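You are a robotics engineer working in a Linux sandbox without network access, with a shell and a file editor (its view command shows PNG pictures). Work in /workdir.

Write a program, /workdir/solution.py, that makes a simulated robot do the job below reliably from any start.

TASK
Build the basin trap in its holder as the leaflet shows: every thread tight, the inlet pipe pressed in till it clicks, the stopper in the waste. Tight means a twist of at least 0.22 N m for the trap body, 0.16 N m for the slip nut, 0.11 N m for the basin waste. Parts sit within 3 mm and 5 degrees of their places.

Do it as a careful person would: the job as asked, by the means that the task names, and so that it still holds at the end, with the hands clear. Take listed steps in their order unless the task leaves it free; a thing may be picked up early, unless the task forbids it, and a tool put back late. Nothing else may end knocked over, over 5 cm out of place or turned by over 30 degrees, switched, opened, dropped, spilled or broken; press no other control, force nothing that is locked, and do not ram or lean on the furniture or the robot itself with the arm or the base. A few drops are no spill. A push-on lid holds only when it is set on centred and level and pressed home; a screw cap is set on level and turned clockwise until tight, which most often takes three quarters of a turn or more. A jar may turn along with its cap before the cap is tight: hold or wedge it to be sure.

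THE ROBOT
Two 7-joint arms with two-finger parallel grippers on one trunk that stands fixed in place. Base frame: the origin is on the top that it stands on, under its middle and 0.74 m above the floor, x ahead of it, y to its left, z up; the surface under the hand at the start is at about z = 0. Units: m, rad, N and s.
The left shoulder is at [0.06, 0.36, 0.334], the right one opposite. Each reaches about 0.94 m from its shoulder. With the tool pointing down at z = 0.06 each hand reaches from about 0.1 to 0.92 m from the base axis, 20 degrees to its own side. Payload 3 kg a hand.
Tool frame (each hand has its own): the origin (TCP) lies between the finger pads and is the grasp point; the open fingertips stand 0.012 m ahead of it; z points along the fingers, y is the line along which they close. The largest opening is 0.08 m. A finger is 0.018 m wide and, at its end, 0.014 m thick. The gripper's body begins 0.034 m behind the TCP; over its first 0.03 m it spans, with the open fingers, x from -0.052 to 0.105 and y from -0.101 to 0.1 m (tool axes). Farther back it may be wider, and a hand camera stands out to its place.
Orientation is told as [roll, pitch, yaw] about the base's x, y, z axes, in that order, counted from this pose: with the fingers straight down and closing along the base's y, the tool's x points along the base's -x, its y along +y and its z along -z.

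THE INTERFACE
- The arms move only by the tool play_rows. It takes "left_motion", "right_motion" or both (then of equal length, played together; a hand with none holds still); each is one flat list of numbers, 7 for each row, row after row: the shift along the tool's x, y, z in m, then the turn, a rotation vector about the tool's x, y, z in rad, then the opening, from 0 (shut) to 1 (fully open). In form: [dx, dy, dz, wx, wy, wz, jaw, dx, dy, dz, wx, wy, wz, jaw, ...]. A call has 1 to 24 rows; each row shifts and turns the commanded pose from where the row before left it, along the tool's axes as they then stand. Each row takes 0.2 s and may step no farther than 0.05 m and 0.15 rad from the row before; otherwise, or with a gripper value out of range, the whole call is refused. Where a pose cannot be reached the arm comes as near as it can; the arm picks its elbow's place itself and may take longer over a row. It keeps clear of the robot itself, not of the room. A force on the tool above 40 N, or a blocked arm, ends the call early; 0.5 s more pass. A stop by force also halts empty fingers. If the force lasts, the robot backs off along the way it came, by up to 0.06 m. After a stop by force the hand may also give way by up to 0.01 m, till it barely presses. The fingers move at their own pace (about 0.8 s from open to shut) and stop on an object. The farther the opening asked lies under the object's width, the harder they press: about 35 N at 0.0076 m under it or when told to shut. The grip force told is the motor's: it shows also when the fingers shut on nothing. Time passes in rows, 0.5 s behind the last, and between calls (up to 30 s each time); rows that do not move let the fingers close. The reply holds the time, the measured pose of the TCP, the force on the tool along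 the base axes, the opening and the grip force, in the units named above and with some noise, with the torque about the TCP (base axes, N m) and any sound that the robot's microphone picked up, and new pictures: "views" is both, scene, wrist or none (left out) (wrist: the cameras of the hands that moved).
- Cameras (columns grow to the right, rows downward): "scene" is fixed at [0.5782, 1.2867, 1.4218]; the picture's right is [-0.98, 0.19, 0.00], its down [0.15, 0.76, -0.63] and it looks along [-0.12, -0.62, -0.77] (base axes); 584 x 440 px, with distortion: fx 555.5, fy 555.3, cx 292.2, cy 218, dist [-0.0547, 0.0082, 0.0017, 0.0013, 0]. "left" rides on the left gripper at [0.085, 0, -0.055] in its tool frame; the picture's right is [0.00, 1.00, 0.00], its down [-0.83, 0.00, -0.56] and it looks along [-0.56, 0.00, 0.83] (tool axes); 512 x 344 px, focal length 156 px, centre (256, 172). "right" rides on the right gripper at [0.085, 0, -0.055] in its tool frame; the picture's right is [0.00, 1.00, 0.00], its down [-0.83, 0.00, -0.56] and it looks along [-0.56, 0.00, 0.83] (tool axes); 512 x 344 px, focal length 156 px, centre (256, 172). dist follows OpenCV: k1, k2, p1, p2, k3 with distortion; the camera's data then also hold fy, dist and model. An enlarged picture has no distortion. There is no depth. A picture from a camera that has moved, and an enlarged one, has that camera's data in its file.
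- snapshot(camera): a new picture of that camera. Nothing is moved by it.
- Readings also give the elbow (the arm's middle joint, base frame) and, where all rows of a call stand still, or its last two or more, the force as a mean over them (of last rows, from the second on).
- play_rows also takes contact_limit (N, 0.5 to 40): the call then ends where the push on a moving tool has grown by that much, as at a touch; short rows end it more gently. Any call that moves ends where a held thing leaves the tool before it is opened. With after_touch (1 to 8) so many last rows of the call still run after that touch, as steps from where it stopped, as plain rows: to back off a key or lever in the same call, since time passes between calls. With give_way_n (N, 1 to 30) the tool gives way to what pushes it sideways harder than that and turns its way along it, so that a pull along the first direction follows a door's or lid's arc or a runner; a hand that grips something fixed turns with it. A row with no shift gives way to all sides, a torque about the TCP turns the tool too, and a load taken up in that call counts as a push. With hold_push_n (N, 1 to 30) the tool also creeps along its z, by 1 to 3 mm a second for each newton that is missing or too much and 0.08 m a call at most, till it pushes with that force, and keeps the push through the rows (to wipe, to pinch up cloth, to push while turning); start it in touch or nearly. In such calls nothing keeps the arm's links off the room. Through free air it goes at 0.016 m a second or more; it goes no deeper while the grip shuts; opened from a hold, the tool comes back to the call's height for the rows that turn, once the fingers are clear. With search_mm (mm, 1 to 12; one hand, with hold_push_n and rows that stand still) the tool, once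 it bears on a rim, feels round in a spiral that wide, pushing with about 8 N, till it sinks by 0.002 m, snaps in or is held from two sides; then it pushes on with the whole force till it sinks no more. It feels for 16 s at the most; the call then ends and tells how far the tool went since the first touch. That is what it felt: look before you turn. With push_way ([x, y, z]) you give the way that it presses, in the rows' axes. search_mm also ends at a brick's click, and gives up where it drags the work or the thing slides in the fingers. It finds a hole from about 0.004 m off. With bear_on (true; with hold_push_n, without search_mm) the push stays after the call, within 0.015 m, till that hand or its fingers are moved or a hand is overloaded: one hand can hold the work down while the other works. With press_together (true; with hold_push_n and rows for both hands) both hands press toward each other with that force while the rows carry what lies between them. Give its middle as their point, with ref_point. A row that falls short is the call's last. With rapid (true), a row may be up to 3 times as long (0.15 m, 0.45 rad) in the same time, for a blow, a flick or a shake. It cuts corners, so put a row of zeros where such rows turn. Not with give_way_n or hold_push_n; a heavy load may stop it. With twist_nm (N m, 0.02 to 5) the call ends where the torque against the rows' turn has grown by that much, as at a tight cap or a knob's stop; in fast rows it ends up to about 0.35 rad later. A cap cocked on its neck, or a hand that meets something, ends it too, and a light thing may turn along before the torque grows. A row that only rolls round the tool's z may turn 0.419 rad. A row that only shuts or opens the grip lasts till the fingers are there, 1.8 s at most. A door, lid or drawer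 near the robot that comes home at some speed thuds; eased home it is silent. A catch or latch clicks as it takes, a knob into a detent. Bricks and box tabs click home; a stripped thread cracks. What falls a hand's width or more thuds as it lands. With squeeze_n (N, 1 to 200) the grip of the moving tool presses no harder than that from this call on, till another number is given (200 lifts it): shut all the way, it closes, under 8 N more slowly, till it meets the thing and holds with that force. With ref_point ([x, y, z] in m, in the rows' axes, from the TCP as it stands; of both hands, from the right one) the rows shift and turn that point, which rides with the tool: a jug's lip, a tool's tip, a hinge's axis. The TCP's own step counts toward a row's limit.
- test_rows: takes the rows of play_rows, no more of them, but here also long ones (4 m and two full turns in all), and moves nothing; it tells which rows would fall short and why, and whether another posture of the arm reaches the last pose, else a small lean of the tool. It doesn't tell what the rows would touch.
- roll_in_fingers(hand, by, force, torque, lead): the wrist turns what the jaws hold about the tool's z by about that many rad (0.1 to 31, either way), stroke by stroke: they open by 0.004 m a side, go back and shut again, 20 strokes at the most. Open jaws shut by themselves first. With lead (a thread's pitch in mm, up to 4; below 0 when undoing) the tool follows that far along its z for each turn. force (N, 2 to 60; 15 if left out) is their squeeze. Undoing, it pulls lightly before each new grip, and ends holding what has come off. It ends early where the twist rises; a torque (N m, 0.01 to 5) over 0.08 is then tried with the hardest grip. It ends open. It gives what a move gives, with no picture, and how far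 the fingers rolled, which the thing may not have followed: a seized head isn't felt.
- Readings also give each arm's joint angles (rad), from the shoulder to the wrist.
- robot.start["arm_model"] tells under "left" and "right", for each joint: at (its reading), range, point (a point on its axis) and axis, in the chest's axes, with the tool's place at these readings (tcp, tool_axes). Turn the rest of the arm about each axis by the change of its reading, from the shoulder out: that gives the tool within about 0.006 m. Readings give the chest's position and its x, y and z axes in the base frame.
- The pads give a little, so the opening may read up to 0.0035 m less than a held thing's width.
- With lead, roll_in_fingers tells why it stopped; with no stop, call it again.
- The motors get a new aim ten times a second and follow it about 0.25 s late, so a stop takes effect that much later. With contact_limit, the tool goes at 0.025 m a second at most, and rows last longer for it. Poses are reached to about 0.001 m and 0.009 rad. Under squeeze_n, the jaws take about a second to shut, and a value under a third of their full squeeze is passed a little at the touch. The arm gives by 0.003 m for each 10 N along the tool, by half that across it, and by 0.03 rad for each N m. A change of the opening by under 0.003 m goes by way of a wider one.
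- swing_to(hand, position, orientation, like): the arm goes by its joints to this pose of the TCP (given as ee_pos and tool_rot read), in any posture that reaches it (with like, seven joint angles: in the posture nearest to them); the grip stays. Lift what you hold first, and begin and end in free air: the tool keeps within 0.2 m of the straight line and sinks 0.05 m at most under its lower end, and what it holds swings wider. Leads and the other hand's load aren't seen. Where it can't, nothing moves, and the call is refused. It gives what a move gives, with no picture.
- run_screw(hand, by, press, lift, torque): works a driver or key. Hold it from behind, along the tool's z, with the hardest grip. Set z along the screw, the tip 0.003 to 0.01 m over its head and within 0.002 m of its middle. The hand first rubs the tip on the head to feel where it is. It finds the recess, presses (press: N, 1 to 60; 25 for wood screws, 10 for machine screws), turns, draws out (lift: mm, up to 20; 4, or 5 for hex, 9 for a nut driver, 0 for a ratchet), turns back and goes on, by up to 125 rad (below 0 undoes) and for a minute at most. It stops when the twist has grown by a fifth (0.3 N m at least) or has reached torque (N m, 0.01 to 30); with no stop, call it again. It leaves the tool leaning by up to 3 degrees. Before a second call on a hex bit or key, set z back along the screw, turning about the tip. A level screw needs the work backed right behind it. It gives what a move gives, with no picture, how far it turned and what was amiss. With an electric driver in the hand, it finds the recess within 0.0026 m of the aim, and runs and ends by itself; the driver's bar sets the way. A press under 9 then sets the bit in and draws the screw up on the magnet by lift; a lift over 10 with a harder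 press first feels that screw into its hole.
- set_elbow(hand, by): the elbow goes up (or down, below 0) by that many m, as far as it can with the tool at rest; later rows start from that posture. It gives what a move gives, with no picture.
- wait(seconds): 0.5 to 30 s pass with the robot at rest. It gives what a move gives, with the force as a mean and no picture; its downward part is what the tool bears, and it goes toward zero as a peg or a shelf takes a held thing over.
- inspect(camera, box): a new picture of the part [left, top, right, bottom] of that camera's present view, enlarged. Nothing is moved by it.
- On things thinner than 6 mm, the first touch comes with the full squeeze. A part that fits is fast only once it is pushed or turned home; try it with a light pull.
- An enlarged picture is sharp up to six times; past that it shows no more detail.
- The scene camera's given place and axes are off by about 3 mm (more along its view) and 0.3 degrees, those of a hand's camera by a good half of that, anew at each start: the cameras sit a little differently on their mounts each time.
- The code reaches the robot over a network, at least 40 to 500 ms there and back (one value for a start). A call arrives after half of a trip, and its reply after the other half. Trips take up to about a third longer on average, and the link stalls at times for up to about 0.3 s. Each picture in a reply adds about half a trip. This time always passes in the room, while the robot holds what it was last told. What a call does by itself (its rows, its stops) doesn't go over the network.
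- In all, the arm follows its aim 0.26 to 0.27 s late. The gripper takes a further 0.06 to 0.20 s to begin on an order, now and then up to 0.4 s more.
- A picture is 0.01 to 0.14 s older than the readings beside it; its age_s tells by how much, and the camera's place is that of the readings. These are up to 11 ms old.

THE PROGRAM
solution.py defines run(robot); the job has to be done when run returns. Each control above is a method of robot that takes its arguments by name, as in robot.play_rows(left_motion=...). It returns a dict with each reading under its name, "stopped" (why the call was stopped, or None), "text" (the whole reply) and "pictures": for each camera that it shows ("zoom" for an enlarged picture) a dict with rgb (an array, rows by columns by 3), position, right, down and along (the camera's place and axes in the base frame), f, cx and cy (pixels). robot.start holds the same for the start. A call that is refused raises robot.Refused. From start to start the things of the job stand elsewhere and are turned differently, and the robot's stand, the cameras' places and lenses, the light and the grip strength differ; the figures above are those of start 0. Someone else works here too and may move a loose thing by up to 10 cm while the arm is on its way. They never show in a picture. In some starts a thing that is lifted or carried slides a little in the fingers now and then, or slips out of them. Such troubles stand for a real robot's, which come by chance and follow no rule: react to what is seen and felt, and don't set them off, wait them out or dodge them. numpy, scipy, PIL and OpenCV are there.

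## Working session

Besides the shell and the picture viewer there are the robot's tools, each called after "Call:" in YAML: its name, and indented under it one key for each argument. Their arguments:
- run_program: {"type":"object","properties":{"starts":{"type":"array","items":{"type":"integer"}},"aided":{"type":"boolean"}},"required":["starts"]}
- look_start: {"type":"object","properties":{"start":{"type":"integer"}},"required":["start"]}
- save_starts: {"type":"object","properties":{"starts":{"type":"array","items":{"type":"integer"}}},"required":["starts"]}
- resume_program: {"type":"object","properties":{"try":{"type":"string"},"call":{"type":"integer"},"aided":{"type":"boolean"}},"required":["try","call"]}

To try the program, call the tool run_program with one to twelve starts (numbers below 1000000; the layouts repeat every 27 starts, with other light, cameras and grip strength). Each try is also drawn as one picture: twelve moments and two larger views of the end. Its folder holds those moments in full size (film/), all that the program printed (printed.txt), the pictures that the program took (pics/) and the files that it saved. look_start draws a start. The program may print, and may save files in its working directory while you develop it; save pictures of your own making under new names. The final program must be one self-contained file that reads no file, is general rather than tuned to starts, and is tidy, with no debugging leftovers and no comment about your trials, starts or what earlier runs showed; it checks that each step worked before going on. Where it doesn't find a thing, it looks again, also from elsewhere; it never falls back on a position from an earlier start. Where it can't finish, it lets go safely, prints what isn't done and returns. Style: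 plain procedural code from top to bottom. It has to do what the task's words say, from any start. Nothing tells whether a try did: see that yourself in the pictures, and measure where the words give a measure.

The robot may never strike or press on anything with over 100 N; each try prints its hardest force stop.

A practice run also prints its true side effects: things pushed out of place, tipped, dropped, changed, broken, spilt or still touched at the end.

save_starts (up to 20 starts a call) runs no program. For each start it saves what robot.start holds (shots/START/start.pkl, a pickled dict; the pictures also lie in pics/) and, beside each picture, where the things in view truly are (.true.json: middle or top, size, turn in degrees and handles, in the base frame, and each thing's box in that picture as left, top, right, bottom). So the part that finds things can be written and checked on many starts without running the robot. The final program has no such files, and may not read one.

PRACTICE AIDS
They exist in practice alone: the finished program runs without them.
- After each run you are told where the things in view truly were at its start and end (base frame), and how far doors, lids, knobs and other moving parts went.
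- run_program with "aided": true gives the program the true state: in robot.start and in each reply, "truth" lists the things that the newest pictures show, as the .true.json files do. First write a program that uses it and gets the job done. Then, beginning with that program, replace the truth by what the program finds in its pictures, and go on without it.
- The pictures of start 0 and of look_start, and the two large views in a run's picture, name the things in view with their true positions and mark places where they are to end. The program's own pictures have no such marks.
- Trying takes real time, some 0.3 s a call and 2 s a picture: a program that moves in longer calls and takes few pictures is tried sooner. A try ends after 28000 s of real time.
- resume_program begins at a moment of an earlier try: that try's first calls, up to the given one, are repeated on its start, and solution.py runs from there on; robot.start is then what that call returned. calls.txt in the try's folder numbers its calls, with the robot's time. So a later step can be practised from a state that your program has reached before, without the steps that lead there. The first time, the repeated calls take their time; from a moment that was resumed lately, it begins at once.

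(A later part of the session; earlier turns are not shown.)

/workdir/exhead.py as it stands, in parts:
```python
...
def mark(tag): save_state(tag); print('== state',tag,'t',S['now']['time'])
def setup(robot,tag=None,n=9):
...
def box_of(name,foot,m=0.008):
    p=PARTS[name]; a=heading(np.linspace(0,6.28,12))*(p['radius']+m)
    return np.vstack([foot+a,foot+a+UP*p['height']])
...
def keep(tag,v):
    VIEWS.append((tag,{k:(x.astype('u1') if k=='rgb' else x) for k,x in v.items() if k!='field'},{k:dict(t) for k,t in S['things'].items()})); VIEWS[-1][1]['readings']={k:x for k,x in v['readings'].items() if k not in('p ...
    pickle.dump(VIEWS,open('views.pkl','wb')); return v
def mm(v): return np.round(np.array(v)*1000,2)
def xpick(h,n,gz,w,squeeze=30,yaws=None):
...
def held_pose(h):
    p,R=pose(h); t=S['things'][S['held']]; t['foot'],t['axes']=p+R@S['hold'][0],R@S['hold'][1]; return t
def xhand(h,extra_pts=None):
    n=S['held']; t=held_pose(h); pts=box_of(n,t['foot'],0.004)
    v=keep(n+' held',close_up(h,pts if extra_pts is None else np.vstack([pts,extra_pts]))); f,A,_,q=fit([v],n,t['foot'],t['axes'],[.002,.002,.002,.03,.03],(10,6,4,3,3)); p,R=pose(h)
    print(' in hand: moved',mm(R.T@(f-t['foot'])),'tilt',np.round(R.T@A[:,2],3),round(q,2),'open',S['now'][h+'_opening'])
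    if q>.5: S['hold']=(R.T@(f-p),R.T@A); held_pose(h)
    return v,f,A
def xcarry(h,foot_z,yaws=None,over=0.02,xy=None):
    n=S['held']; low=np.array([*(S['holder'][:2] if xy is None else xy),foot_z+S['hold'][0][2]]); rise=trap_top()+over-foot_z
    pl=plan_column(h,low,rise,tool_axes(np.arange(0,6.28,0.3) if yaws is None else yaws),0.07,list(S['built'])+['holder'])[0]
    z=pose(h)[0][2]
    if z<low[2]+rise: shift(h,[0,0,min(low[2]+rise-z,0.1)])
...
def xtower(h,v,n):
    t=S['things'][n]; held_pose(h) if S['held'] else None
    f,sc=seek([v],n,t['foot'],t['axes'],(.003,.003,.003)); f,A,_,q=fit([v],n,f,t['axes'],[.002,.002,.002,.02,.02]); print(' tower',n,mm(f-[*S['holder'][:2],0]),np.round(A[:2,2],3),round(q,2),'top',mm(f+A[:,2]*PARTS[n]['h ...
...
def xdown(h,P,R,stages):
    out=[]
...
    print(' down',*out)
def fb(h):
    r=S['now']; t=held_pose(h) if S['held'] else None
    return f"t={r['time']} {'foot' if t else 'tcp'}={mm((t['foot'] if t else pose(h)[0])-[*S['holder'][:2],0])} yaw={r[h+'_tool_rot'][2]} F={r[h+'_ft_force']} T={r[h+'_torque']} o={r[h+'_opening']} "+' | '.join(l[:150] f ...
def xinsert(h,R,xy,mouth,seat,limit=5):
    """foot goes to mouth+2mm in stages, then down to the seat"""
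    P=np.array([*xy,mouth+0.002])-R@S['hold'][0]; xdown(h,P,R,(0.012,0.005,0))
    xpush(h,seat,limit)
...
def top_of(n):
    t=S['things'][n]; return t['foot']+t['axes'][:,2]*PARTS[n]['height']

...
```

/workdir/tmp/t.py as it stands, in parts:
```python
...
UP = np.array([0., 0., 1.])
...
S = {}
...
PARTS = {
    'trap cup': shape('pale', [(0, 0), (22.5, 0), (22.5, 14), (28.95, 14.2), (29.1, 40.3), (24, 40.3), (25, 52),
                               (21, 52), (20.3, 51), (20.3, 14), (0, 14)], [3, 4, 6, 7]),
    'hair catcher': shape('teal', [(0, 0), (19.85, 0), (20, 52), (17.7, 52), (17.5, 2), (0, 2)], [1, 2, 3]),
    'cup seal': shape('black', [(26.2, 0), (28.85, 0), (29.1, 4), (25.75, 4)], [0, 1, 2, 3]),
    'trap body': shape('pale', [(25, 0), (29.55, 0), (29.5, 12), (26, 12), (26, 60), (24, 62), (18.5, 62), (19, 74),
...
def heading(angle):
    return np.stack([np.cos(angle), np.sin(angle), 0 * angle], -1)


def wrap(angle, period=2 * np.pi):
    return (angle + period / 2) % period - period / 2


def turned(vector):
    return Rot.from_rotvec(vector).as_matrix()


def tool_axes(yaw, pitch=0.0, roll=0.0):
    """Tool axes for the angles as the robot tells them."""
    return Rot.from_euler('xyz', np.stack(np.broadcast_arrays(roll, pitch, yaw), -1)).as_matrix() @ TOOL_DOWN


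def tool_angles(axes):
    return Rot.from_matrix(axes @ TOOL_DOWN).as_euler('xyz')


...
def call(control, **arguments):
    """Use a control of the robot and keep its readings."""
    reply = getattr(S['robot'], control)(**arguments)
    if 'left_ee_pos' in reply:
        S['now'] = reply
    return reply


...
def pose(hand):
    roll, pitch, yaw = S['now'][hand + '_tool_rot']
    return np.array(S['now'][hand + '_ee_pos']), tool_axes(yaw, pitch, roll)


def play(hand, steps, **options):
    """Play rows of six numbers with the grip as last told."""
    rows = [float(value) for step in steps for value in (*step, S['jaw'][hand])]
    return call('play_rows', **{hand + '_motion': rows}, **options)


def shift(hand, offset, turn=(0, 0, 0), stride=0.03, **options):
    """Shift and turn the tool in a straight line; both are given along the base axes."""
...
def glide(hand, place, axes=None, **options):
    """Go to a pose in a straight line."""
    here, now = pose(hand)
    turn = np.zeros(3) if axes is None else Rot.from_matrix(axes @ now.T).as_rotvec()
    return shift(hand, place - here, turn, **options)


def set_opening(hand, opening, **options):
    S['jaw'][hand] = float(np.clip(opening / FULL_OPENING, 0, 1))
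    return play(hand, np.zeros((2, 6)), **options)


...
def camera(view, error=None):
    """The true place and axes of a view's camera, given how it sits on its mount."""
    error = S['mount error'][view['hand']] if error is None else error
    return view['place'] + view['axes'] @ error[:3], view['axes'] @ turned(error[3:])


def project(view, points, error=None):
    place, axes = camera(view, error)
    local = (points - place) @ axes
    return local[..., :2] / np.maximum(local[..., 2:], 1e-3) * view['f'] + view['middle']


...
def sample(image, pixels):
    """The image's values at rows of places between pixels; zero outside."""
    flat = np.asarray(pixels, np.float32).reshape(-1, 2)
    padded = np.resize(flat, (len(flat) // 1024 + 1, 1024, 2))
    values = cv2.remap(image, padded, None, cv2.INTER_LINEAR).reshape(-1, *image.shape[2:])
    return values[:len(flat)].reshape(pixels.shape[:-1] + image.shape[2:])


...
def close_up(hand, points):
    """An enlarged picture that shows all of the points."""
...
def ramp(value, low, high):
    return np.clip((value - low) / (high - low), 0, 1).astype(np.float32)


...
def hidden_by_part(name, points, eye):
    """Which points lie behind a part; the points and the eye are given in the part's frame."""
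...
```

```bash
cd /workdir; cat src/40_see.py src/45_fit.py src/50_plan.py
```

```text
# ---------------------------------------------------------------- pictures

def view_of(hand, picture):
    """A picture with its camera's data and the places of the arms when it was taken."""
    return dict(hand=hand, place=np.array(picture['position']), rgb=np.array(picture['rgb'], np.float32),
                axes=np.array([picture['right'], picture['down'], picture['along']]).T, f=picture['f'],
                middle=np.array([picture['cx'], picture['cy']]) - 0.5, readings=S['now'])


def camera(view, error=None):
    """The true place and axes of a view's camera, given how it sits on its mount."""
    error = S['mount error'][view['hand']] if error is None else error
    return view['place'] + view['axes'] @ error[:3], view['axes'] @ turned(error[3:])


def project(view, points, error=None):
    place, axes = camera(view, error)
    local = (points - place) @ axes
    return local[..., :2] / np.maximum(local[..., 2:], 1e-3) * view['f'] + view['middle']


def in_picture(view, pixels, border=1):
    return ((pixels > border) & (pixels < np.array(view['rgb'].shape[1::-1]) - 1 - border)).all(-1)


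def sample(image, pixels):
    """The image's values at rows of places between pixels; zero outside."""
    flat = np.asarray(pixels, np.float32).reshape(-1, 2)
    padded = np.resize(flat, (len(flat) // 1024 + 1, 1024, 2))
    values = cv2.remap(image, padded, None, cv2.INTER_LINEAR).reshape(-1, *image.shape[2:])
    return values[:len(flat)].reshape(pixels.shape[:-1] + image.shape[2:])


def present_view(hand):
    """The wide view that the hand's camera has now, without a picture."""
    (tcp, axes), view = pose(hand), S['lens'][hand]
    return dict(view, place=tcp + axes @ view['place'], axes=axes @ view['axes'])


def snapshot(hand):
    return view_of(hand, call('snapshot', camera=hand)['pictures'][hand])


def enlarge(hand, box):
    return view_of(hand, call('inspect', camera=hand, box=[int(v) for v in box])['pictures']['zoom'])


def close_up(hand, points):
    """An enlarged picture that shows all of the points."""
    view = present_view(hand)
    pixels, size = project(view, points), np.array(view['rgb'].shape[1::-1])
    half = size * np.clip((np.ptp(pixels, axis=0) / size).max(), 1 / 6, 1) / 2
    middle = np.clip((pixels.min(0) + pixels.max(0)) / 2, half, size - half)
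    return enlarge(hand, [*(middle - half), *(middle + half)])


def hidden_by_robot(view, points, swell=0.004, fingers=True):
    """Which of the points lie behind the robot's arms, feet or mast as the view's camera sees them."""
    eye, readings = camera(view)[0], view['readings']
    balls = [robot_balls(hand, readings[hand + '_joint angles'], readings[hand + '_opening']) for hand in HANDS]
    middles = np.vstack([STAND_BALLS[:, :3]] + [ball[0][0] for ball in balls]) - eye
    radii = np.concatenate([STAND_BALLS[:, 3]] + [ball[1] for ball in balls]) + swell
    keep = np.linalg.norm(middles, axis=1) > radii + 0.01
    rays = points - eye
    length = np.linalg.norm(rays, axis=1, keepdims=True)
    along = rays / length @ middles[keep].T
    nearest = np.clip(along, 0, length)
    return ((middles[keep] ** 2).sum(1) - 2 * nearest * along + nearest ** 2 < radii[keep] ** 2).any(1)


# ---------------------------------------------------------------- finding things on the table

MAP_CORNER, MAP_STEP, MAP_SIZE = np.array([-0.15, -0.6]), 0.0015, (800, 1000)
TABLE_COLOUR = np.array([52., 73., 97.])


def map_points(every):
    x, y = np.meshgrid(np.arange(0, MAP_SIZE[0], every), np.arange(0, MAP_SIZE[1], every))
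    return np.dstack([np.dstack([x, y]) * MAP_STEP + MAP_CORNER, 0 * x])


def ramp(value, low, high):
    return np.clip((value - low) / (high - low), 0, 1).astype(np.float32)


def colour_classes(rgb):
    """How much each pixel looks like each kind of thing, in a picture balanced on the table's colour."""
    total = rgb.sum(-1) + 12
    red, green, blue = np.moveaxis(rgb, -1, 0)
    blueness, greenness, light = (blue - red) / total, (2 * green - red - blue) / total, total / 234
    plain = ramp(np.abs(greenness), 0.14, 0.08)
    table = ramp(blueness, 0.09, 0.15) * plain * ramp(light, 0.22, 0.36)
    return dict(
        table=table, pale=ramp(blueness, 0.15, 0.09) * ramp(blueness, -0.16, -0.1) * plain * ramp(light, 0.3, 0.5),
        chrome=np.maximum(1 - table, ramp(light, 1.4, 1.8)) * ramp(blueness, -0.2, -0.12) * plain,
        teal=ramp(greenness, 0.1, 0.18) * ramp(blueness, 0.05, 0.12),
        black=ramp(light, 0.62, 0.42) * ramp(np.abs(blueness), 0.17, 0.1) * plain,
        red=ramp(greenness, -0.1, -0.2) * ramp(blueness, -0.1, -0.2),
        blue=ramp(blueness, 0.22, 0.3) * plain,
        wood=ramp(blueness, -0.1, -0.18) * ramp(greenness, -0.14, -0.08))


def table_map(views):
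    """Views from one place, the widest first, laid out on the table's plane."""
    points, eye = map_points(1), camera(views[0])[0]
    rgb, seen = np.zeros(points.shape, np.float32), np.zeros(points.shape[:2], bool)
    for view in views:
        pixels = project(view, points)
        inside = in_picture(view, pixels)
        rgb[inside], seen = sample(view['rgb'], pixels[inside]), seen | inside
    coarse = map_points(4)
    hidden = hidden_by_robot(views[0], coarse.reshape(-1, 3)).reshape(coarse.shape[:2])
    seen &= cv2.resize(hidden.astype(np.float32), MAP_SIZE) < 0.5
    seen &= np.linalg.norm(points[..., :2] - eye[:2], axis=-1) < 2.2 * eye[2]
    near = rgb[seen & (np.linalg.norm(points[..., :2] - [0.3, 0.1], axis=-1) < 0.5)][::7]
    blueness = (near[:, 2] - near[:, 0]) / (near.sum(1) + 12)
    balance = TABLE_COLOUR / np.median(near[blueness >= np.percentile(blueness, 85) - 0.06], axis=0)
    classes = colour_classes(cv2.GaussianBlur(rgb, (0, 0), 0.6) * balance.astype(np.float32))
    return dict(classes, eye=eye, seen=seen.astype(np.float32), views=views, balance=balance)


def on_map(chart, layer, points):
    """A layer's values where the camera sees these points in space."""
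    eye = chart['eye']
    scale = eye[2] / np.maximum(eye[2] - points[..., 2:], 1e-3)
    return sample(chart[layer], (eye[:2] + (points[..., :2] - eye[:2]) * scale - MAP_CORNER) / MAP_STEP)


def mask_solids(chart):
    """Mark as unseen what lies behind the leaflet or the trap."""
    coarse, eye = map_points(4), chart['eye']
    hidden = np.zeros(coarse.shape[:2], bool)
    for height in np.arange(0, min(LEAFLET_HEIGHT, eye[2]), 0.01):
        points = coarse + (eye - coarse) * height / eye[2]
        if 'leaflet' in S['solids']:
            planes = S['solids']['leaflet']
            hidden |= (points @ planes[:, :3].T - planes[:, 3]).max(-1) < 0.003
        if S['built'] and height < trap_top():
            hidden |= np.linalg.norm(points[..., :2] - S['holder'][:2], axis=-1) < 0.031
    chart['seen'] *= cv2.resize(hidden.astype(np.float32), MAP_SIZE) < 0.5


def placed(local, poses):
    """Points of a thing in the base frame, for rows of its x, y and yaw."""
    along = heading(poses[:, 2:3])
    return (poses[:, None] * [1, 1, 0] + local[:, :1] * along + local[:, 1:2] * np.cross(UP, along)
            + local[:, 2:] * UP)


def find_flat_thing(charts, colour, inside, outside, filling, yaws, coarse):
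    """The x, y and yaw at which points inside a border have the colour and points outside it the table's."""
    def score(poses, spread):
        total = weight = filled = room = 0
        for chart in charts:
            inner, outer = placed(inside(spread), poses), placed(outside(spread), poses)
            seen = on_map(chart, 'seen', inner) * on_map(chart, 'seen', outer)
            total = total + (seen * on_map(chart, colour, inner) * on_map(chart, 'table', outer)).sum(1)
            weight = weight + seen.sum(1)
            middle = placed(filling, poses)
            seen = on_map(chart, 'seen', middle)
            filled, room = filled + (seen * on_map(chart, colour, middle)).sum(1), room + seen.sum(1)
        return total / (weight + 0.2 * len(inside(spread))) * filled / (room + 1)

    spots = map_points(int(coarse / MAP_STEP)).reshape(-1, 3)
    spots = spots[np.max([on_map(chart, 'seen', spots) * on_map(chart, colour, spots) for chart in charts], 0) > 0.3]
    spots = spots[np.linalg.norm(spots, axis=1) < 0.85]
    if not len(spots):
        return np.zeros(3), 0.0
    scores = np.array([score(spots + yaw * UP, coarse) for yaw in yaws])
    turn, spot = np.unravel_index(scores.argmax(), scores.shape)
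    best, steps = spots[spot] + yaws[turn] * UP, np.array([coarse, coarse, yaws[1] - yaws[0]])
    grid = np.mgrid[-4:5, -4:5, -4:5].reshape(3, -1).T / 4
    for share in (1.5, 0.7, 0.3):
        poses = best + grid * steps * share
        scores = score(poses, max(0.004, coarse * share / 3))
        top = scores > 0.98 * scores.max()
        best = poses[top].mean(0) if top.any() else best
    return best, scores.max()


def find_slab(charts, colour, size):
    """The place of a rectangular slab."""
    side = np.linspace(-0.8, 0.8, 6)
    border = np.array([(s, e) for e in (-1, 1) for s in side] + [(e, s) for e in (-1, 1) for s in side])
    outward = np.pad(np.trunc(border), ((0, 0), (0, 1)))
    border = np.column_stack([border * size[:2], np.full(len(border), size[2] / 2)])
    return find_flat_thing(charts, colour, lambda spread: border - spread * outward,
                           lambda spread: border + (spread + 0.003) * outward, border * [0.5, 0.6, 2],
                           np.radians(np.arange(0, 180, 7.5)), 0.009)


def find_leaflet(charts):
    """The leaflet's faces as planes; its pose is that of the middle of its foot, with y to the back."""
    half, slope = LEAFLET_WIDTH / 2, unit(np.array([0, LEAFLET_LEAN, LEAFLET_HEIGHT]))
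    across, rise = np.eye(3)[0], np.linspace(0.01, 0.16, 5)
    border = np.array([x * across for x in np.linspace(-0.9, 0.9, 10) * half]
                      + [e * half * across + r * slope for e in (-1, 1) for r in rise])
    inward = np.array([slope] * 10 + [across] * 5 + [-across] * 5)
    outward = np.array([[0, -1, 0]] * 10 + [-across] * 5 + [across] * 5)
    filling = np.array([x * half * across + r * slope for x in (-.8, -.3, .3, .8) for r in (0.04, 0.12, 0.2)])
    shifted = np.array([0, -0.02, 0])
    place, score = find_flat_thing(charts, 'pale', lambda spread: border + spread * inward + shifted,
                                   lambda spread: border + spread * outward + shifted, filling + shifted,
                                   np.radians(np.arange(0, 360, 7.5)), 0.024)
    x = heading(place[2])
    y, foot = np.cross(UP, x), placed(shifted[None], place[None])[0, 0]
    front = slope[1] * UP - slope[2] * y
    return np.array([[*x, x @ foot + half], [*-x, half - x @ foot], [*y, y @ foot + LEAFLET_DEPTH],
                     [*UP, LEAFLET_HEIGHT], [*front, front @ foot]]), score


def find_wall(charts):
    """The wall as a plane: it stands on the table's far edge, which is square with the holder."""
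    sides = heading(S['holder'][2] + np.arange(4) * np.pi / 2)
    away = sides[1::2][np.argmax(sides[1::2] @ S['solids']['leaflet'][2, :3])]
    points = map_points(4)
    table = np.max([on_map(chart, 'seen', points) * on_map(chart, 'table', points) for chart in charts], 0) > 0.8
    table = cv2.morphologyEx(table.astype(np.uint8), cv2.MORPH_OPEN, np.ones((5, 5))) > 0
    return np.array([[*-away, -np.percentile(points[table] @ away, 99.8)]])


def outline_score(chart, name, feet):
    """How well an upright part with its foot at these places matches its colour's outline, and how much is seen."""
    part, eye = PARTS[name], chart['eye']
    corners = part['outline'][cv2.convexHull(np.float32(part['outline']), returnPoints=False)[:, 0]]
    around = heading(np.linspace(0, 2 * np.pi, 20, endpoint=False))[:, :2]
    scale = eye[2] / (eye[2] - feet[:, 2:] - corners[:, 1])
    reach = ((feet[:, :2] - eye[:2]) @ around.T)[..., None] + corners[:, 0]
    outermost = (reach * scale[:, None]).argmax(-1)
    scale = np.take_along_axis(scale, outermost, 1)[..., None]
    border = eye[:2] + (feet[:, None, :2] - eye[:2] + corners[outermost, :1] * around) * scale

    def layer(kind, outward):
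        return sample(chart[kind], (border + outward * around - MAP_CORNER) / MAP_STEP)

    seen = layer('seen', 0.003) * layer('seen', -0.003)
    match = layer(part['colour'], -0.0022) * (1 - layer(part['colour'], 0.003))
    return (seen * match).mean(1), seen.mean(1)


def rest_height(name, places):
    """How high the foot of a part lies at these places: seals rest on the ribs of their board."""
    if name not in SEALS or S['board'] is None:
        return np.zeros(len(places))
    along = heading(S['board'][2])[:2]
    local = (places[:, :2] - S['board'][:2]) @ np.array([along, [-along[1], along[0]]]).T
    return np.where((np.abs(local) < BOARD[:2]).all(1), RIB_TOP, 0.0)


def outline_candidates(charts, name, count=4):
    """The few places where a part's outline fits best."""
    part, feet = PARTS[name], map_points(2)
    near = np.zeros(feet.shape[:2], np.float32)
    for chart in charts:
        size = int(2 * part['radius'] / MAP_STEP) | 1
        chart['near'] = cv2.blur(chart[part['colour']] * chart['seen'], (size, size))
        near = np.maximum(near, on_map(chart, 'near', feet + part['height'] / 2 * UP))
    likely = (near > (0.08 if name in SEALS else 0.25)) & (np.linalg.norm(feet, axis=-1) < 0.95)
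    if not likely.any():
        return []
    feet[likely, 2] = rest_height(name, feet[likely])
    match, weight = np.zeros_like(near), np.zeros_like(near)
    for chart in charts:
        one = np.zeros_like(near)
        one[likely], seen = outline_score(chart, name, feet[likely])
        match += (one + cv2.dilate(one, np.ones((3, 3)))) / 2
        weight[likely] += seen
    score, found = match * likely / np.maximum(weight + 0.1, 0.8), []
    while len(found) < count and score.max() > 0.25:
        best = np.unravel_index(score.argmax(), score.shape)
        found.append((feet[best].copy(), float(score[best])))
        score[np.linalg.norm(feet[..., :2] - feet[best][:2], axis=-1) < 0.03] = 0
    return found


# ---------------------------------------------------------------- measuring by edges

def edge_field(view, blur=0.0):
    """Products of the picture's slopes, from which follows how sharp an edge is in any direction."""
    if 'field' not in view:
        smooth = cv2.GaussianBlur(np.sqrt(view['rgb'] + 4), (0, 0), 0.9)
        across, down = cv2.Sobel(smooth, -1, 1, 0, ksize=1), cv2.Sobel(smooth, -1, 0, 1, ksize=1)
        view['field'] = np.dstack([(a * b).sum(-1) for a, b in ((across, across), (across, down), (down, down))])
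    return cv2.GaussianBlur(view['field'], (0, 0), blur) if blur else view['field']


def sharpness(field, pixels, normals):
    """How much more the picture changes along the normals than across them."""
    xx, xy, yy = np.moveaxis(sample(field, pixels), -1, 0)
    x, y = normals[..., 0], normals[..., 1]
    return np.sqrt(np.maximum((xx - yy) * (x * x - y * y) + 4 * xy * x * y, 0))


def hidden_by_part(name, points, eye):
    """Which points lie behind a part; the points and the eye are given in the part's frame."""
    part = PARTS[name]
    if 'section' not in part:
        section = cv2.fillPoly(np.zeros((480, 140), np.uint8), [np.int32(np.round(part['outline'] * 4000)) + 1], 1)
        part['section'] = cv2.erode(np.column_stack([section[:, 1], section[:, 1:]]), np.ones((3, 3), np.uint8))
    rays = points[:, None] + np.arange(0.0015, 0.15, 0.0008)[:, None] * unit(eye - points)[:, None]
    hidden = sample(part['section'], np.dstack([np.hypot(rays[..., 0], rays[..., 1]), rays[..., 2]]) * 4000 + 1) > 0
    if name == 'trap body':
        hidden |= ((rays[..., 0] > 0.027) & (rays[..., 0] < OUTLET_REACH)
                   & (np.hypot(rays[..., 1], rays[..., 2] - OUTLET_HEIGHT) < OUTLET_RADIUS))
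    return hidden.any(1)


def part_lines(name, eye):
    """Points on the rims and the contour of a part that an eye in the part's frame sees, with their directions."""
    outline, around = PARTS[name]['outline'], heading(np.linspace(0, 2 * np.pi, 72, endpoint=False))
    points = [radius * around + height * UP for radius, height in PARTS[name]['rims']]
    directions = [np.cross(UP, around)] * len(points)
    distance, bearing = np.hypot(*eye[:2]), np.arctan2(eye[1], eye[0])
    for low, high in zip(outline, outline[1:]):
        if high[1] - low[1] > 0.012 and abs(high[0] - low[0]) < 0.0004 and distance > 1.3 * low[0]:
            wall = np.linspace(low, high, int((high[1] - low[1]) / 0.003))[1:-1]
            for side in (1, -1):
                points.append(wall[:, :1] * heading(bearing + side * np.arccos(low[0] / distance)) + wall[:, 1:] * UP)
                directions.append(np.tile(UP, (len(wall), 1)))
    points, directions = np.vstack(points), np.vstack(directions)
    seen = ~hidden_by_part(name, points, eye)
    return points[seen], directions[seen]


def holder_lines():
    """Points on the upper edges of the holder's socket and plate, with their directions."""
    corners = heading(np.radians(np.arange(30, 391, 60))) / np.cos(np.pi / 6)
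    rings = [corners * apothem + HOLDER_TOP * UP for apothem in HOLDER_HEXAGONS]
    rings.append(np.array([(1, 1, 1), (-1, 1, 1), (-1, -1, 1), (1, -1, 1), (1, 1, 1)]) * HOLDER_PLATE)
    sides = [(a, b) for ring in rings for a, b in zip(ring, ring[1:])]
    return (np.vstack([np.linspace(a, b, 16)[1:-1] for a, b in sides]),
            np.vstack([np.tile(unit(b - a), (14, 1)) for a, b in sides]))


def seen_lines(view, name, foot, axes):
    """The points of a thing's lines that nothing hides in a view, in its own frame, and their normals there."""
    eye = camera(view)[0]
    local, directions = holder_lines() if name == 'holder' else part_lines(name, np.linalg.solve(axes, eye - foot))
    points = foot + local @ axes.T
    pixels = project(view, points)
    seen = in_picture(view, pixels, 3) & ~hidden_by_robot(view, points, 0.0)
    for other, thing in S['things'].items():
        if other != name and np.linalg.norm(thing['foot'][:2] - foot[:2]) < 0.12:
            inward = np.linalg.inv(thing['axes']).T
            seen &= ~hidden_by_part(other, (points - thing['foot']) @ inward, (eye - thing['foot']) @ inward)
    along = unit(project(view, points + 1e-4 * directions @ axes.T) - pixels)
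    return local[seen], (along[:, ::-1] * [-1, 1])[seen]


def seek(views, name, foot, axes, reach):
    """The place within reach along the base axes at which a thing's lines lie best on edges, and how well."""
    lines = [seen_lines(view, name, foot, axes) for view in views]
    step = max(np.linalg.norm(reach) / 16, 0.0005)
    offsets = np.stack(np.meshgrid(*[np.arange(-int(r / step), int(r / step) + 1) * step for r in reach]), -1)
    feet = foot + offsets.reshape(-1, 3)
    scores = np.zeros(len(feet))
    for view, (local, normals) in zip(views, lines):
        blur = 0.3 * step * view['f'] / np.linalg.norm(foot - view['place'])
        pixels = project(view, feet[:, None] + local[::2] @ axes.T)
        scores += np.tanh(sharpness(edge_field(view, blur), pixels, normals[::2]) / 0.5).sum(1)
    return feet[scores.argmax()], scores.max() / max(sum(len(local[::2]) for local, _ in lines), 20)


def nearest_edges(view, pixels, normals, reach):
    """How far along the normals the best near edge lies from each pixel, and how much to trust it."""
    offsets, rows = np.arange(-reach - 0.5, reach + 0.6, 0.5), np.arange(len(pixels))
    sharp = sharpness(edge_field(view, 0.6), pixels[:, None] + offsets[:, None] * normals[:, None], normals[:, None])
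    peaks = (sharp[:, 1:-1] >= sharp[:, 2:]) & (sharp[:, 1:-1] >= sharp[:, :-2])
    best = np.argmax(peaks * sharp[:, 1:-1] * np.exp(-0.5 * (offsets[1:-1] / reach) ** 2), 1)
    window = np.clip(best[:, None] + 1 + np.arange(-4, 5), 0, len(offsets) - 1)
    top = sharp[rows, best + 1]
    mass = np.maximum(sharp[rows[:, None], window] - 0.75 * top[:, None], 0) + 1e-9
    return (mass * offsets[window]).sum(1) / mass.sum(1), peaks[rows, best] * ramp(top, 0.08, 0.5)


def fit(views, name, foot, axes, spread, reaches=(6, 4, 3, 3)):
    """Adjust a thing's place, its turn and the camera's mount, each trusted as far as spread, to the views' edges.

    Gives the foot, the axes, the mount's error and the share of the thing's lines that edges bear out.
    """
    error, spread = S['mount error'][views[0]['hand']], np.pad(spread, (0, 12 - len(spread)))
    free, change = np.eye(12)[spread > 0], np.zeros(12)

    def pixels(change, view, local):
        return project(view, foot + change[:3] + local @ (turned(change[3:6]) @ axes).T, error + change[6:])

    for reach in reaches:
        slopes, offsets, trust = [], [], []
        for view in views:
            local, normals = seen_lines(view, name, foot + change[:3], turned(change[3:6]) @ axes)
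            here = pixels(change, view, local)
            offset, weight = nearest_edges(view, here, normals, reach)
            slopes.append([((pixels(change + 1e-6 * one, view, local) - here) * normals).sum(1) / 1e-6 for one in free])
            offsets.append(offset)
            trust.append(weight)
        slopes, offsets, trust = np.hstack(slopes).T, np.hstack(offsets), np.hstack(trust)
        step, stiffness = np.zeros(len(free)), (free @ spread) ** -2.0
        for _ in range(6):
            weight = trust / (1 + ((offsets - slopes @ step) / (reach / 4)) ** 2) / 9
            step = np.linalg.solve(slopes.T @ (slopes * weight[:, None]) + np.diag(stiffness),
                                   slopes.T @ (weight * offsets) - stiffness * (free @ change))
        change = change + step @ free
    borne_out = (np.sqrt(trust) * (np.abs(offsets - slopes @ step) < 1.5)).sum() / max(len(trust), 40)
    return foot + change[:3], turned(change[3:6]) @ axes, error + change[6:], borne_out


def hex_turn(view):
    """How far the cup's hex foot is turned from the cup's axes, and how well edges bear that out."""
    cup, turns, scores = S['things']['trap cup'], np.radians(np.arange(-30, 30, 1.0)), []
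    eye = (camera(view)[0] - cup['foot']) @ cup['axes']
    for turn in turns:
        outward = np.repeat(heading(turn + np.arange(6) * np.pi / 3), 12, 0)
        along = np.cross(UP, outward)
        local = HEX_FOOT * (outward + np.tile(np.linspace(-0.5, 0.5, 12), 6)[:, None] * along)
        seen = ((eye - local) * outward).sum(1) > 0
        seen &= ~hidden_by_part('trap cup', local * 1.1, eye)
        pixels = project(view, cup['foot'] + local @ cup['axes'].T)
        normals = unit(project(view, cup['foot'] + (local + 1e-4 * along) @ cup['axes'].T) - pixels)[:, ::-1] * [-1, 1]
        scores.append(np.tanh(sharpness(edge_field(view, 1.5), pixels, normals)[seen] / 0.5).sum() / max(seen.sum(), 12))
    weight = np.maximum(np.array(scores) - 0.8 * max(scores), 0)
    return np.angle(weight @ np.exp(6j * turns)) / 6, max(scores)

# ---------------------------------------------------------------- planning

def obstacles():
    """Upright cylinders that stand for the things on the table: name, then x, y, radius and top."""
    found = []
    if S['holder'] is not None:
        found += [('holder', (*S['holder'][:2], 0.078, 0.012)), ('holder', (*S['holder'][:2], 0.04, HOLDER_TOP))]
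    if S['board'] is not None:
        along = heading(S['board'][2])[:2]
        found += [('board', (*(S['board'][:2] + s * along), 0.048, RIB_TOP)) for s in np.linspace(-0.08, 0.08, 5)]
    for name, thing in S['things'].items():
        if name != S['held']:
            part, axis = PARTS[name], thing['axes'][:, 2]
            middle, lean = thing['foot'] + axis * part['height'] / 2, np.hypot(*axis[:2])
            top = middle[2] + abs(axis[2]) * part['height'] / 2 + lean * part['radius']
            found.append((name, (*middle[:2], np.hypot(part['radius'], lean * part['height'] / 2), top)))
            if name == 'trap body':
                outlet = thing['foot'] + thing['axes'] @ [0.038, 0, OUTLET_HEIGHT]
                found.append((name, (*outlet[:2], 0.027, outlet[2] + OUTLET_RADIUS)))
    return found


def trap_top():
    return max([HOLDER_TOP] + [S['things'][name]['foot'][2] + PARTS[name]['height'] for name in S['built']])


def plan_column(hand, low, rise, axes, opening, skip):
    """For a tool that rises from a place with any of these axes: the cost, axes and postures of each way found."""
    index, q = postures(hand, low, axes)
    axes, track, gap, good = axes[index], [], np.full(len(q), 1.0), np.ones(len(q), bool)
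    if not len(q):
        return []
    for height in np.linspace(0, rise, int(rise / 0.03) + 2):
        q, done = inverse(hand, low + height * UP, axes, q, rounds=8)
        track.append(q)
        gap, good = np.minimum(gap, clearance(hand, q, opening, skip=skip, alone=True)), good & done
    cost = np.maximum(awkwardness(hand, track[0]), awkwardness(hand, q)) + 1500 * np.maximum(0.04 - gap, 0) ** 2
    return [dict(cost=cost[i], gap=gap[i], axes=axes[i], track=np.array(track)[:, i])
            for i in np.argsort(cost) if good[i] and gap[i] > 0]


def best_park(hand, busy):
    """The cost and posture of the other arm's best place to wait while this hand's arm takes the busy postures."""
    other = other_hand(hand)
    parks = np.array([joints(other)] + [[bearing, lift, 0, bend, 0, np.pi - lift - bend, -0.8]
                                        for bearing in np.linspace(-2.7, 2.7, 28)
                                        for lift, bend in ((-0.1, 2.15), (-0.5, 2.4))])
    middles, radii = robot_balls(hand, busy, FULL_OPENING)
    gap = ball_gap(*robot_balls(other, parks, FULL_OPENING), middles.reshape(-1, 3), np.tile(radii, len(busy)))
    room = clearance(other, parks, FULL_OPENING, alone=True)
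    distance = np.abs(parks - parks[0])[:, :6].max(1)
    cost = (400 * np.maximum(0.08 - gap, 0) ** 2 + 2000 * np.maximum(0.03 - room, 0) ** 2
            + 100 * ((gap < 0.016) | (room < 0.002)) + 0.04 * distance + 0.1 * (distance > 0)
            + 0.3 * np.maximum(parks[:, 0], 0))
    return cost.min(), parks[cost.argmin()]


def make_room(hand, busy):
    park = best_park(hand, np.vstack([busy, np.linspace(joints(hand), busy[0], 6)]))[1]
    if np.abs(park - joints(other_hand(hand))).max() > 0.01:
        travel(other_hand(hand), park)
```

```bash
cd /workdir; cat dev.py exhead.py ex5.py mk.sh
```

```text
# ---- dev helpers (not part of the final program)
import pickle, os, time
np.set_printoptions(suppress=True,precision=4,linewidth=200)
def brief(h,r=None):
    r=r or S['now']
    return f"t={r['time']} p={np.round(r[h+'_ee_pos'],4)} r={np.round(r[h+'_tool_rot'],3)} F={r[h+'_ft_force']} T={r[h+'_torque']} o={r[h+'_opening']} g={r[h+'_grip_force']} stop={r['stopped']} {extra(r)}"
def extra(r):
    return ' | '.join(l for l in r['text'].split('\n') if not l.startswith(('left_','right_','chest','time:')))
def truth_of(n):
    import json
    d={}
    for c in ('scene','left','right'):
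        for o in json.load(open(f'/workdir/shots/{n}/pics/000_{c}.true.json'))['things']: d[o['name']]=o
    return d
def init_offline(st):
    S.update(now=st,arm={h:load_arm(st,h) for h in HANDS},random=np.random.default_rng(0),load={h:() for h in HANDS},jaw={h:1. for h in HANDS},solids={},built=[],board=None)
    S['mount error']={h:np.zeros(6) for h in HANDS}

def leaflet_planes(c,yaw):
    ex=heading(np.array(yaw)); ey=np.cross(UP,ex); n=unit(np.array(-ey*0.265+UP*0.15))
    return np.array([[*ex,ex@c+.21],[*-ex,-ex@c+.21],[*ey,ey@c+.1],[*UP,.265],[*n,n@(c-ey*.0965)]])
KEEP=('mount error','things','built','held','jaw','load','hold')
def save_state(tag): pickle.dump({k:S.get(k) for k in KEEP},open(f'/workdir/tmp/state_{tag}.pkl','wb')); pickle.dump({k:S.get(k) for k in KEEP},open(f'state_{tag}.pkl','wb'))
def mark(tag): save_state(tag); print('== state',tag,'t',S['now']['time'])
def setup(robot,tag=None,n=9):
    st=pickle.load(open(f'/workdir/shots/{n}/start.pkl','rb')); init_offline(st); T=truth_of(n); S.update(robot=robot,held=None,lens={})
    for h in HANDS:
        v=view_of(h,st['pictures'][h]); p,R=pose(h); S['lens'][h]=dict(v,place=R.T@(v['place']-p),axes=R.T@v['axes'])
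    S['now']=robot.start
    if 'right_ee_pos' not in S['now']: call('wait',seconds=0.5)
    S['mount error']['right']=np.array([-0.38,1.89,-2.42,0.9,-1.5,-1.37])/1000
    S['holder']=np.array([.34057,.05007,np.pi/2]); b=T['seal board']; S['board']=np.array([*b['centre'][:2],np.radians(b['yaw'])]); L=T['trap leaflet']
    S['solids']={'leaflet':leaflet_planes(np.array([*L['centre'][:2],0]),np.radians(L['yaw'])),'wall':np.array([[-1,0,0,-.82]])}
    S['things']={k:dict(foot=np.array([*t['centre'][:2],t['foot_top_z'][0]])-(k=='trap body')*0.0135*heading(np.radians(t['yaw'])),axes=turned(UP*np.radians(t['yaw']))) for k,t in T.items() if k in PARTS}
    if tag: S.update(pickle.load(open(f'/workdir/tmp/state_{tag}.pkl','rb')))
def box_of(name,foot,m=0.008):
    p=PARTS[name]; a=heading(np.linspace(0,6.28,12))*(p['radius']+m)
    return np.vstack([foot+a,foot+a+UP*p['height']])
VIEWS=[]
def keep(tag,v):
    VIEWS.append((tag,{k:(x.astype('u1') if k=='rgb' else x) for k,x in v.items() if k!='field'},{k:dict(t) for k,t in S['things'].items()})); VIEWS[-1][1]['readings']={k:x for k,x in v['readings'].items() if k not in('pictures','arm_model')}
    pickle.dump(VIEWS,open('views.pkl','wb')); return v
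def mm(v): return np.round(np.array(v)*1000,2)
def xpick(h,n,gz,w,squeeze=30,yaws=None):
    t=S['things'][n]; top=PARTS[n]['height']
    if yaws is None: yaws=np.arange(0,6.28,0.3)
    if n in SEALS: yaws=S['board'][2]+np.array([-1,1])*np.pi/2
    op=min(0.08,w+(0.011 if n in SEALS else 0.025)); rise=top+0.05-gz
    pl=plan_column(h,t['foot']+gz*UP,rise,tool_axes(yaws),op,(n,'board'))[0]
    make_room(h,np.vstack([pl['track'],postures(h,np.array([*S['holder'][:2],.15]),tool_axes(np.array([0.])),1)[1]])); travel(h,pl['track'][-1]); set_opening(h,op)
    v=keep(n+' table',close_up(h,box_of(n,t['foot']))); f,sc=seek([v],n,t['foot'],t['axes'],(.008,.008,0)); f,_,_,q=fit([v],n,f,t['axes'],[.003,.003]); print(n,'seen',mm(f),round(q,2),'cost',round(pl['cost'],2),'gap',round(pl['gap'],3)); t['foot']=f
    xdown(h,f+gz*UP,pl['axes'],(0.025,0.01,0))
    set_opening(h,0,squeeze_n=squeeze); print(' grip',S['now'][h+'_opening'],S['now'][h+'_grip_force'],S['now'][h+'_ft_force'])
    p,R=pose(h); S['held']=n; S['hold']=(R.T@(f-p),R.T@t['axes'] if n not in('cup seal','neck seal') else TOOL_DOWN@np.diag([1,.465,1])); print(' hold',mm(S['hold'][0]))
    S['load'][h]=[[*(S['hold'][0]-[0,0,z]),PARTS[n]['radius']] for z in np.linspace(min(top/2,PARTS[n]['radius']*.6),top,4)]
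    shift(h,[0,0,0.06]); xhand(h)
def held_pose(h):
    p,R=pose(h); t=S['things'][S['held']]; t['foot'],t['axes']=p+R@S['hold'][0],R@S['hold'][1]; return t
def xhand(h,extra_pts=None):
    n=S['held']; t=held_pose(h); pts=box_of(n,t['foot'],0.004)
    v=keep(n+' held',close_up(h,pts if extra_pts is None else np.vstack([pts,extra_pts]))); f,A,_,q=fit([v],n,t['foot'],t['axes'],[.002,.002,.002,.03,.03],(10,6,4,3,3)); p,R=pose(h)
    print(' in hand: moved',mm(R.T@(f-t['foot'])),'tilt',np.round(R.T@A[:,2],3),round(q,2),'open',S['now'][h+'_opening'])
    if q>.5: S['hold']=(R.T@(f-p),R.T@A); held_pose(h)
    return v,f,A
def xcarry(h,foot_z,yaws=None,over=0.02,xy=None):
    n=S['held']; low=np.array([*(S['holder'][:2] if xy is None else xy),foot_z+S['hold'][0][2]]); rise=trap_top()+over-foot_z
    pl=plan_column(h,low,rise,tool_axes(np.arange(0,6.28,0.3) if yaws is None else yaws),0.07,list(S['built'])+['holder'])[0]
    z=pose(h)[0][2]
    if z<low[2]+rise: shift(h,[0,0,min(low[2]+rise-z,0.1)])
    make_room(h,pl['track']); travel(h,pl['track'][-1]); print(' carried',S['now']['time']); return pl['axes']
def xtower(h,v,n):
    t=S['things'][n]; held_pose(h) if S['held'] else None
    f,sc=seek([v],n,t['foot'],t['axes'],(.003,.003,.003)); f,A,_,q=fit([v],n,f,t['axes'],[.002,.002,.002,.02,.02]); print(' tower',n,mm(f-[*S['holder'][:2],0]),np.round(A[:2,2],3),round(q,2),'top',mm(f+A[:,2]*PARTS[n]['height']-[*S['holder'][:2],0])); return f,A
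def xrelease(h,w,rise=0.06):
    n=S['held']; t=held_pose(h); t['axes']=t['axes']/np.linalg.norm(t['axes'],axis=0); set_opening(h,min(0.08,w+0.02)); S['built'].append(n); S['held']=None; S['load'][h]=(); shift(h,[0,0,rise])
def xlook(h,n):
    t=S['things'][n]; v=keep(n+' built',close_up(h,box_of(n,t['foot']))); t['foot'],t['axes']=xtower(h,v,n)
def truth_line(*names):
    for o in S['now'].get('truth',[]) or []:
        if o['name'] in names: print('  TRUE',o['name'],o['centre'],o['yaw'],o['tilt'],o['foot_top_z'])

def err(h,P,R):
    p,A=pose(h); return f"{mm(p-P)}{np.round(Rot.from_matrix(A@R.T).as_rotvec()*1000)}"
def xdown(h,P,R,stages):
    out=[]
    for d in stages: glide(h,P+d*UP,R,contact_limit=6); out.append(err(h,P+d*UP,R)+('STOP' if S['now']['stopped'] else ''))
    print(' down',*out)
def fb(h):
    r=S['now']; t=held_pose(h) if S['held'] else None
    return f"t={r['time']} {'foot' if t else 'tcp'}={mm((t['foot'] if t else pose(h)[0])-[*S['holder'][:2],0])} yaw={r[h+'_tool_rot'][2]} F={r[h+'_ft_force']} T={r[h+'_torque']} o={r[h+'_opening']} "+' | '.join(l[:150] for l in extra(r).split(' | ') if 'joints allow' not in l)
def xinsert(h,R,xy,mouth,seat,limit=5):
    """foot goes to mouth+2mm in stages, then down to the seat"""
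    P=np.array([*xy,mouth+0.002])-R@S['hold'][0]; xdown(h,P,R,(0.012,0.005,0))
    xpush(h,seat,limit)
def xpush(h,seat,limit):
    for k in range(4):
        d=held_pose(h)['foot'][2]-seat-0.003
        if d>0.002: shift(h,[0,0,-d],stride=0.005,contact_limit=limit+1); print(' sh',fb(h)[:120])
        z=pose(h)[0][2]; play(h,np.zeros((6,6)),hold_push_n=limit); print(' in',fb(h)[:170])
        if z-pose(h)[0][2]<0.001 or held_pose(h)['foot'][2]<seat+0.001: break
def upright(R):
    a=R@S['hold'][1][:,2]; return turned(np.cross(a,UP))@R
def top_of(n):
    t=S['things'][n]; return t['foot']+t['axes'][:,2]*PARTS[n]['height']

def xcal(h):
    vs=[]; H=np.array([*S['holder'][:2],0])
    pls=plan_column(h,H+UP*(trap_top()+0.04),0.01,tool_axes(np.arange(0,6.28,0.3)),0.08,())
    y0=tool_angles(pls[0]['axes'])[2]
    for d in (-1.6,0,1.6):
        pl=plan_column(h,H+UP*(trap_top()+0.04),0.01,tool_axes(np.array([y0+d])),0.08,())[0]; make_room(h,pl['track']); travel(h,pl['track'][0]); play(h,np.zeros((1,6)))
        vs.append(keep('holder',close_up(h,H+heading(np.linspace(0,6.28,12))*0.065)))
    f,R,e,q=fit(vs,'holder',H,turned(UP*S['holder'][2]),[.004,.004,0,0,0,.03]+[.003]*3+[.004]*3,(24,16,10,6,4,3,3)); print('cal',h,mm(f),mm(e),q); S['mount error'][h]=e

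def xfind(h,n,seat,zr=0.008):
    t=S['things'][n]; v=keep(n+' built',close_up(h,box_of(n,seat,0.012))); best=None
    for tx,ty in [(0,0)]+[(.15*np.cos(a),.15*np.sin(a)) for a in np.arange(8)*np.pi/4]:
        A=turned([tx,ty,0]); f,sc=seek([v],n,seat+UP*(zr-.002),A,(.004,.004,zr))
        if best is None or sc>best[0]: best=(sc,f,A)
    f,A,_,q=fit([v],n,best[1],best[2],[.002,.002,.002,.05,.05],(10,6,4,3)); t['foot'],t['axes']=f,A; print(' found',n,mm(f-[*S['holder'][:2],0]),np.round(A[:2,2],3),round(q,2))
def xring(h,n,under,w,seat,over=0.03):
    R=xcarry(h,top_of(under)[2],over=over); c=top_of(under); v,f,A=xhand(h,box_of(under,S['things'][under]['foot'])[12:]); S['things'][under]['foot'],S['things'][under]['axes']=xtower(h,v,under); c=top_of(under)
    P=c-R@S['hold'][0]; P[2]=c[2]+0.0128; xdown(h,P,R,(0.01,0.004,0)); print(fb(h)); xhand(h)
    set_opening(h,w+0.004); print(fb(h)); xrelease(h,w-0.01,0.03); xfind(h,n,np.array([*c[:2],seat]))
def run(robot):
    setup(robot,'n'); h='right'; c=top_of('dip pipe'); n='neck seal'
    p0,R0=pose(h); out=[]
    def rec(): out.append([*mm(R0.T@(pose(h)[0]-p0)),*np.round(Rot.from_matrix(R0.T@pose(h)[1]).as_rotvec()*1000)[:2]])
    for k in range(3): play(h,np.zeros((1,6))); rec()
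    for d in [1]*8+[-1]*8: play(h,[[d*0.0002,0,0,0,0,0]]); rec()
    for d in [1]*6+[-1]*6: play(h,[[0,d*0.0002,0,0,0,0]]); rec()
    for k in range(2): call('wait',seconds=1); rec()
    for r in np.array(out).T: print(' '.join('%.1f'%v for v in r))
    R=tool_axes(2.3); set_opening(h,0.035); xdown(h,c+0.022*UP,R,(0.01,0))
    shift(h,[0,0,-0.022],stride=0.002,contact_limit=2); print(fb(h)[:140]); keep('nudge',close_up(h,box_of(n,c-0.015*UP,0.012)))
    play(h,np.zeros((5,6)),hold_push_n=2);  print(fb(h)[:140]); glide(h,c+0.04*UP,R); keep('nudge',close_up(h,box_of(n,c-0.015*UP,0.012)))
#!/bin/sh
cat src/*.py dev.py exhead.py $1 > solution.py
```

```bash
cd /workdir; cat >> exhead.py <<'EOF'

def likeness(view,colour):
    rgb=cv2.GaussianBlur(view['rgb'],(0,0),1.0); total=rgb.sum(-1)+12; r,g,b=np.moveaxis(rgb,-1,0)
    if colour=='red': return ramp((r-g)/total,0.08,0.2)
    if colour=='blue': return ramp((b-r)/total,0.22,0.3)
    return ramp(total/np.percentile(total,90),0.4,0.25)
def ring_match(view,name,foot,axes,like):
    o=PARTS[name]['outline']; o=o.mean(0)+(o-o.mean(0))*0.7; a=heading(np.linspace(0,2*np.pi,36,endpoint=False))
    pts=foot+np.vstack([r*a+z*UP for r,z in o])@axes.T; eye=camera(view)[0]; seen=np.ones(len(pts),bool)
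    for other in S['built']:
        if other!=name: t=S['things'][other]; seen&=~hidden_by_part(other,(pts-t['foot'])@t['axes'],(eye-t['foot'])@t['axes'])
    return sample(like,project(view,pts[seen])).sum()/max(seen.sum(),30)
def xlie(h,n,rim,R,seat):
    v=keep(n+' built',close_up(h,np.vstack([box_of(n,rim,0.008),box_of(n,np.array([*rim[:2],seat]))]))); like=likeness(v,PARTS[n]['colour']); ri=PARTS[n]['outline'][:,0].min(); out=[]
    for z in np.arange(seat,rim[2]+.001,0.002): out.append((ring_match(v,n,np.array([*rim[:2],z]),np.eye(3),like),z,0,0))
    for th in np.radians([8,14,20,26,32]):
        for a in np.arange(24)*np.pi/12:
            u=heading(a); out.append((ring_match(v,n,rim+(ri*np.cos(th)-R)*u-ri*np.sin(th)*UP,turned(th*np.cross(u,UP)),like),rim[2],th,a))
    b=max(out); print(' lies',n,np.round(b,3),'seated',round(out[0][0],2)); return b
def xwipe(h,rim,R,a):
    u=heading(a); y=tool_angles(pose(h)[1])[2]; A=tool_axes(y+wrap(a-y,np.pi/2)); set_opening(h,0,squeeze_n=10)
    xdown(h,rim+(R-0.002)*u+UP*0.021,A,(0.01,0)); play(h,np.zeros((5,6)),hold_push_n=2); print(' w0',fb(h)[:150])
    play(h,[[*(A.T@u*0.0007),0,0,0]]*10,hold_push_n=2); print(' w1',fb(h)[:150]); shift(h,[0,0,0.01]); set_opening(h,0.06); glide(h,rim+UP*0.04,A)
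def xscrew(h,n,torque):
    for k in range(4):
        r=call('roll_in_fingers',hand=h,by=10,force=25,torque=torque,lead=2.4); print(' roll',fb(h)[:330])
        if r['stopped']: break
EOF
cat > ex5.py <<'EOF'
def run(robot):
    setup(robot,'n'); h='right'; c=top_of('dip pipe'); n='neck seal'; print(mm(c),S['built'])
    set_opening(h,0.06); glide(h,c+0.04*UP)
    for k in range(4):
        b=xlie(h,n,c,0.016,c[2]-0.018)
        if b[2]==0 and b[1]<c[2]-0.008 or k==3: break
        xwipe(h,c,0.016,b[3])
    S['things'][n].update(foot=c-0.018*UP,axes=np.eye(3)); mark('o')
    if k==3: return
    n='slip nut'; xpick(h,n,0.017,0.05,25); mark('p')
    R=xcarry(h,0.118); v,f,A=xhand(h,box_of('dip pipe',S['things']['dip pipe']['foot'])[12:]); t=S['things']['dip pipe']; t['foot'],t['axes']=xtower(h,v,'dip pipe'); c=top_of('dip pipe')
    xinsert(h,R,c[:2],c[2],0.122,4); mark('q'); keep('nut on',close_up(h,box_of(n,held_pose(h)['foot'],0.01)))
EOF
./mk.sh ex5.py
```

```text
(no output)
```

Call:
resume_program:
  try: "024_start9"
  call: 187

```text
start 9: the program ran to its end; ended at 358 s after 32 calls; force stops 0; side effects: bt nut is still touched; picture: runs/026_start9/film.png
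truly, at the start (base frame, m): trap cup middle [0.197, 0.065, 0.026], turned -43.0 degrees; hair catcher middle [0.34, 0.501, 0.026], turned -18.0 degrees; cup seal middle [0.306, 0.32, 0.02], turned -80.0 degrees; dip pipe middle [0.325, -0.125, 0.055], turned -84.0 degrees; neck seal middle [0.319, 0.246, 0.021], turned -80.0 degrees; waste washer middle [0.33, 0.177, 0.02], turned -80.0 degrees; waste stopper middle [0.164, 0.227, 0.014], turned 78.0 degrees; trap body middle [0.481, 0.302, 0.037], turned 80.0 degrees; slip nut middle [0.456, -0.071, 0.012], turned 53.0 degrees; inlet pipe middle [0.453, -0.199, 0.024], turned -72.0 degrees; basin waste middle [0.173, -0.106, 0.019], turned -32.0 degrees; trap leaflet middle [0.627, -0.031, 0.133], turned -97.0 degrees; seal board middle [0.318, 0.25, 0.009], turned -80.0 degrees
truly, at the end (base frame, m): trap cup middle [0.34, 0.05, 0.036], turned -92.0 degrees; cup seal middle [0.34, 0.05, 0.052], turned -137.0 degrees; dip pipe middle [0.34, 0.05, 0.095], turned -32.0 degrees; waste washer middle [0.33, 0.177, 0.02], turned -80.0 degrees; waste stopper middle [0.164, 0.227, 0.014], turned 78.0 degrees; trap body middle [0.33, 0.058, 0.091], turned 143.0 degrees; slip nut middle [0.34, 0.05, 0.136], turned 172.0 degrees; inlet pipe middle [0.453, -0.199, 0.024], turned -72.0 degrees; basin waste middle [0.173, -0.106, 0.019], turned -32.0 degrees; seal board middle [0.318, 0.251, 0.009], turned -80.0 degrees; trap leaflet middle [0.627, -0.031, 0.133], turned -97.0 degrees
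[341.1   49.07 149.27] ['trap cup', 'hair catcher', 'cup seal', 'trap body', 'dip pipe', 'neck seal']
 lies neck seal [0.949 0.149 0.454 5.498] seated 0.12
 down [-0.5  -0.17 -0.77][ 0.  0. -2.] [0.4  0.13 0.33][-1. -1.  1.]
 w0 t=321.5 tcp=[ 10.93 -10.87 167.5 ] yaw=2.357 F=[0.8, -0.1, 0.5] T=[0.01, -0.03, 0.03] o=0.001 
 w1 t=324.2 tcp=[ 15.63 -15.57 162.3 ] yaw=2.357 F=[-0.3, 0.1, 1.5] T=[0.0, -0.01, -0.04] o=0.001 
 lies neck seal [0.994 0.131 0.    0.   ] seated 0.99
== state o t 327.4
slip nut seen [456.83 -70.6    0.  ] 0.75 cost 0.13 gap 0.031
 down [-0.53 -0.4  -0.6 ][-1. -2. -2.] [ 0.57  0.1  -0.5 ][-1. -2. -2.] [-0.53  0.    1.  ][-1.  7.  7.]
 grip 0.0494 26.8 [0.2, 0.2, -0.4]
 hold [-0.59  0.29 18.  ]
 in hand: moved [-0.34  0.11  0.1 ] tilt [ 0.019 -0.009 -1.   ] 0.63 open 0.0494
== state p t 344.2
 carried 350.5
 in hand: moved [ 0.65 -1.42  0.1 ] tilt [ 0.022 -0.001 -1.   ] 0.7 open 0.0494
 tower dip pipe [ 0.18 -0.37 39.85] [-0.002 -0.001] 0.64 top [ -0.03  -0.46 149.85]
 down [0.8  0.79 0.06][-0. -2.  3.] [-0.1  -1.01  0.06][-2.  7.  3.] [-0.2   0.99  0.56][-0. -2.  3.]
 sh t=355.8 foot=[  0.74   0.03 124.41] yaw=1.503 F=[-0.9, -0.2, 0.2] T=[-0.05, -0.02, -0.02] o=0.0494 
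 in t=357.7 foot=[  1.01  -0.13 124.41] yaw=1.503 F=[-0.7, 0.5, 3.3] T=[0.03, 0.06, 0.02] o=0.0494 
== state q t 357.7
```

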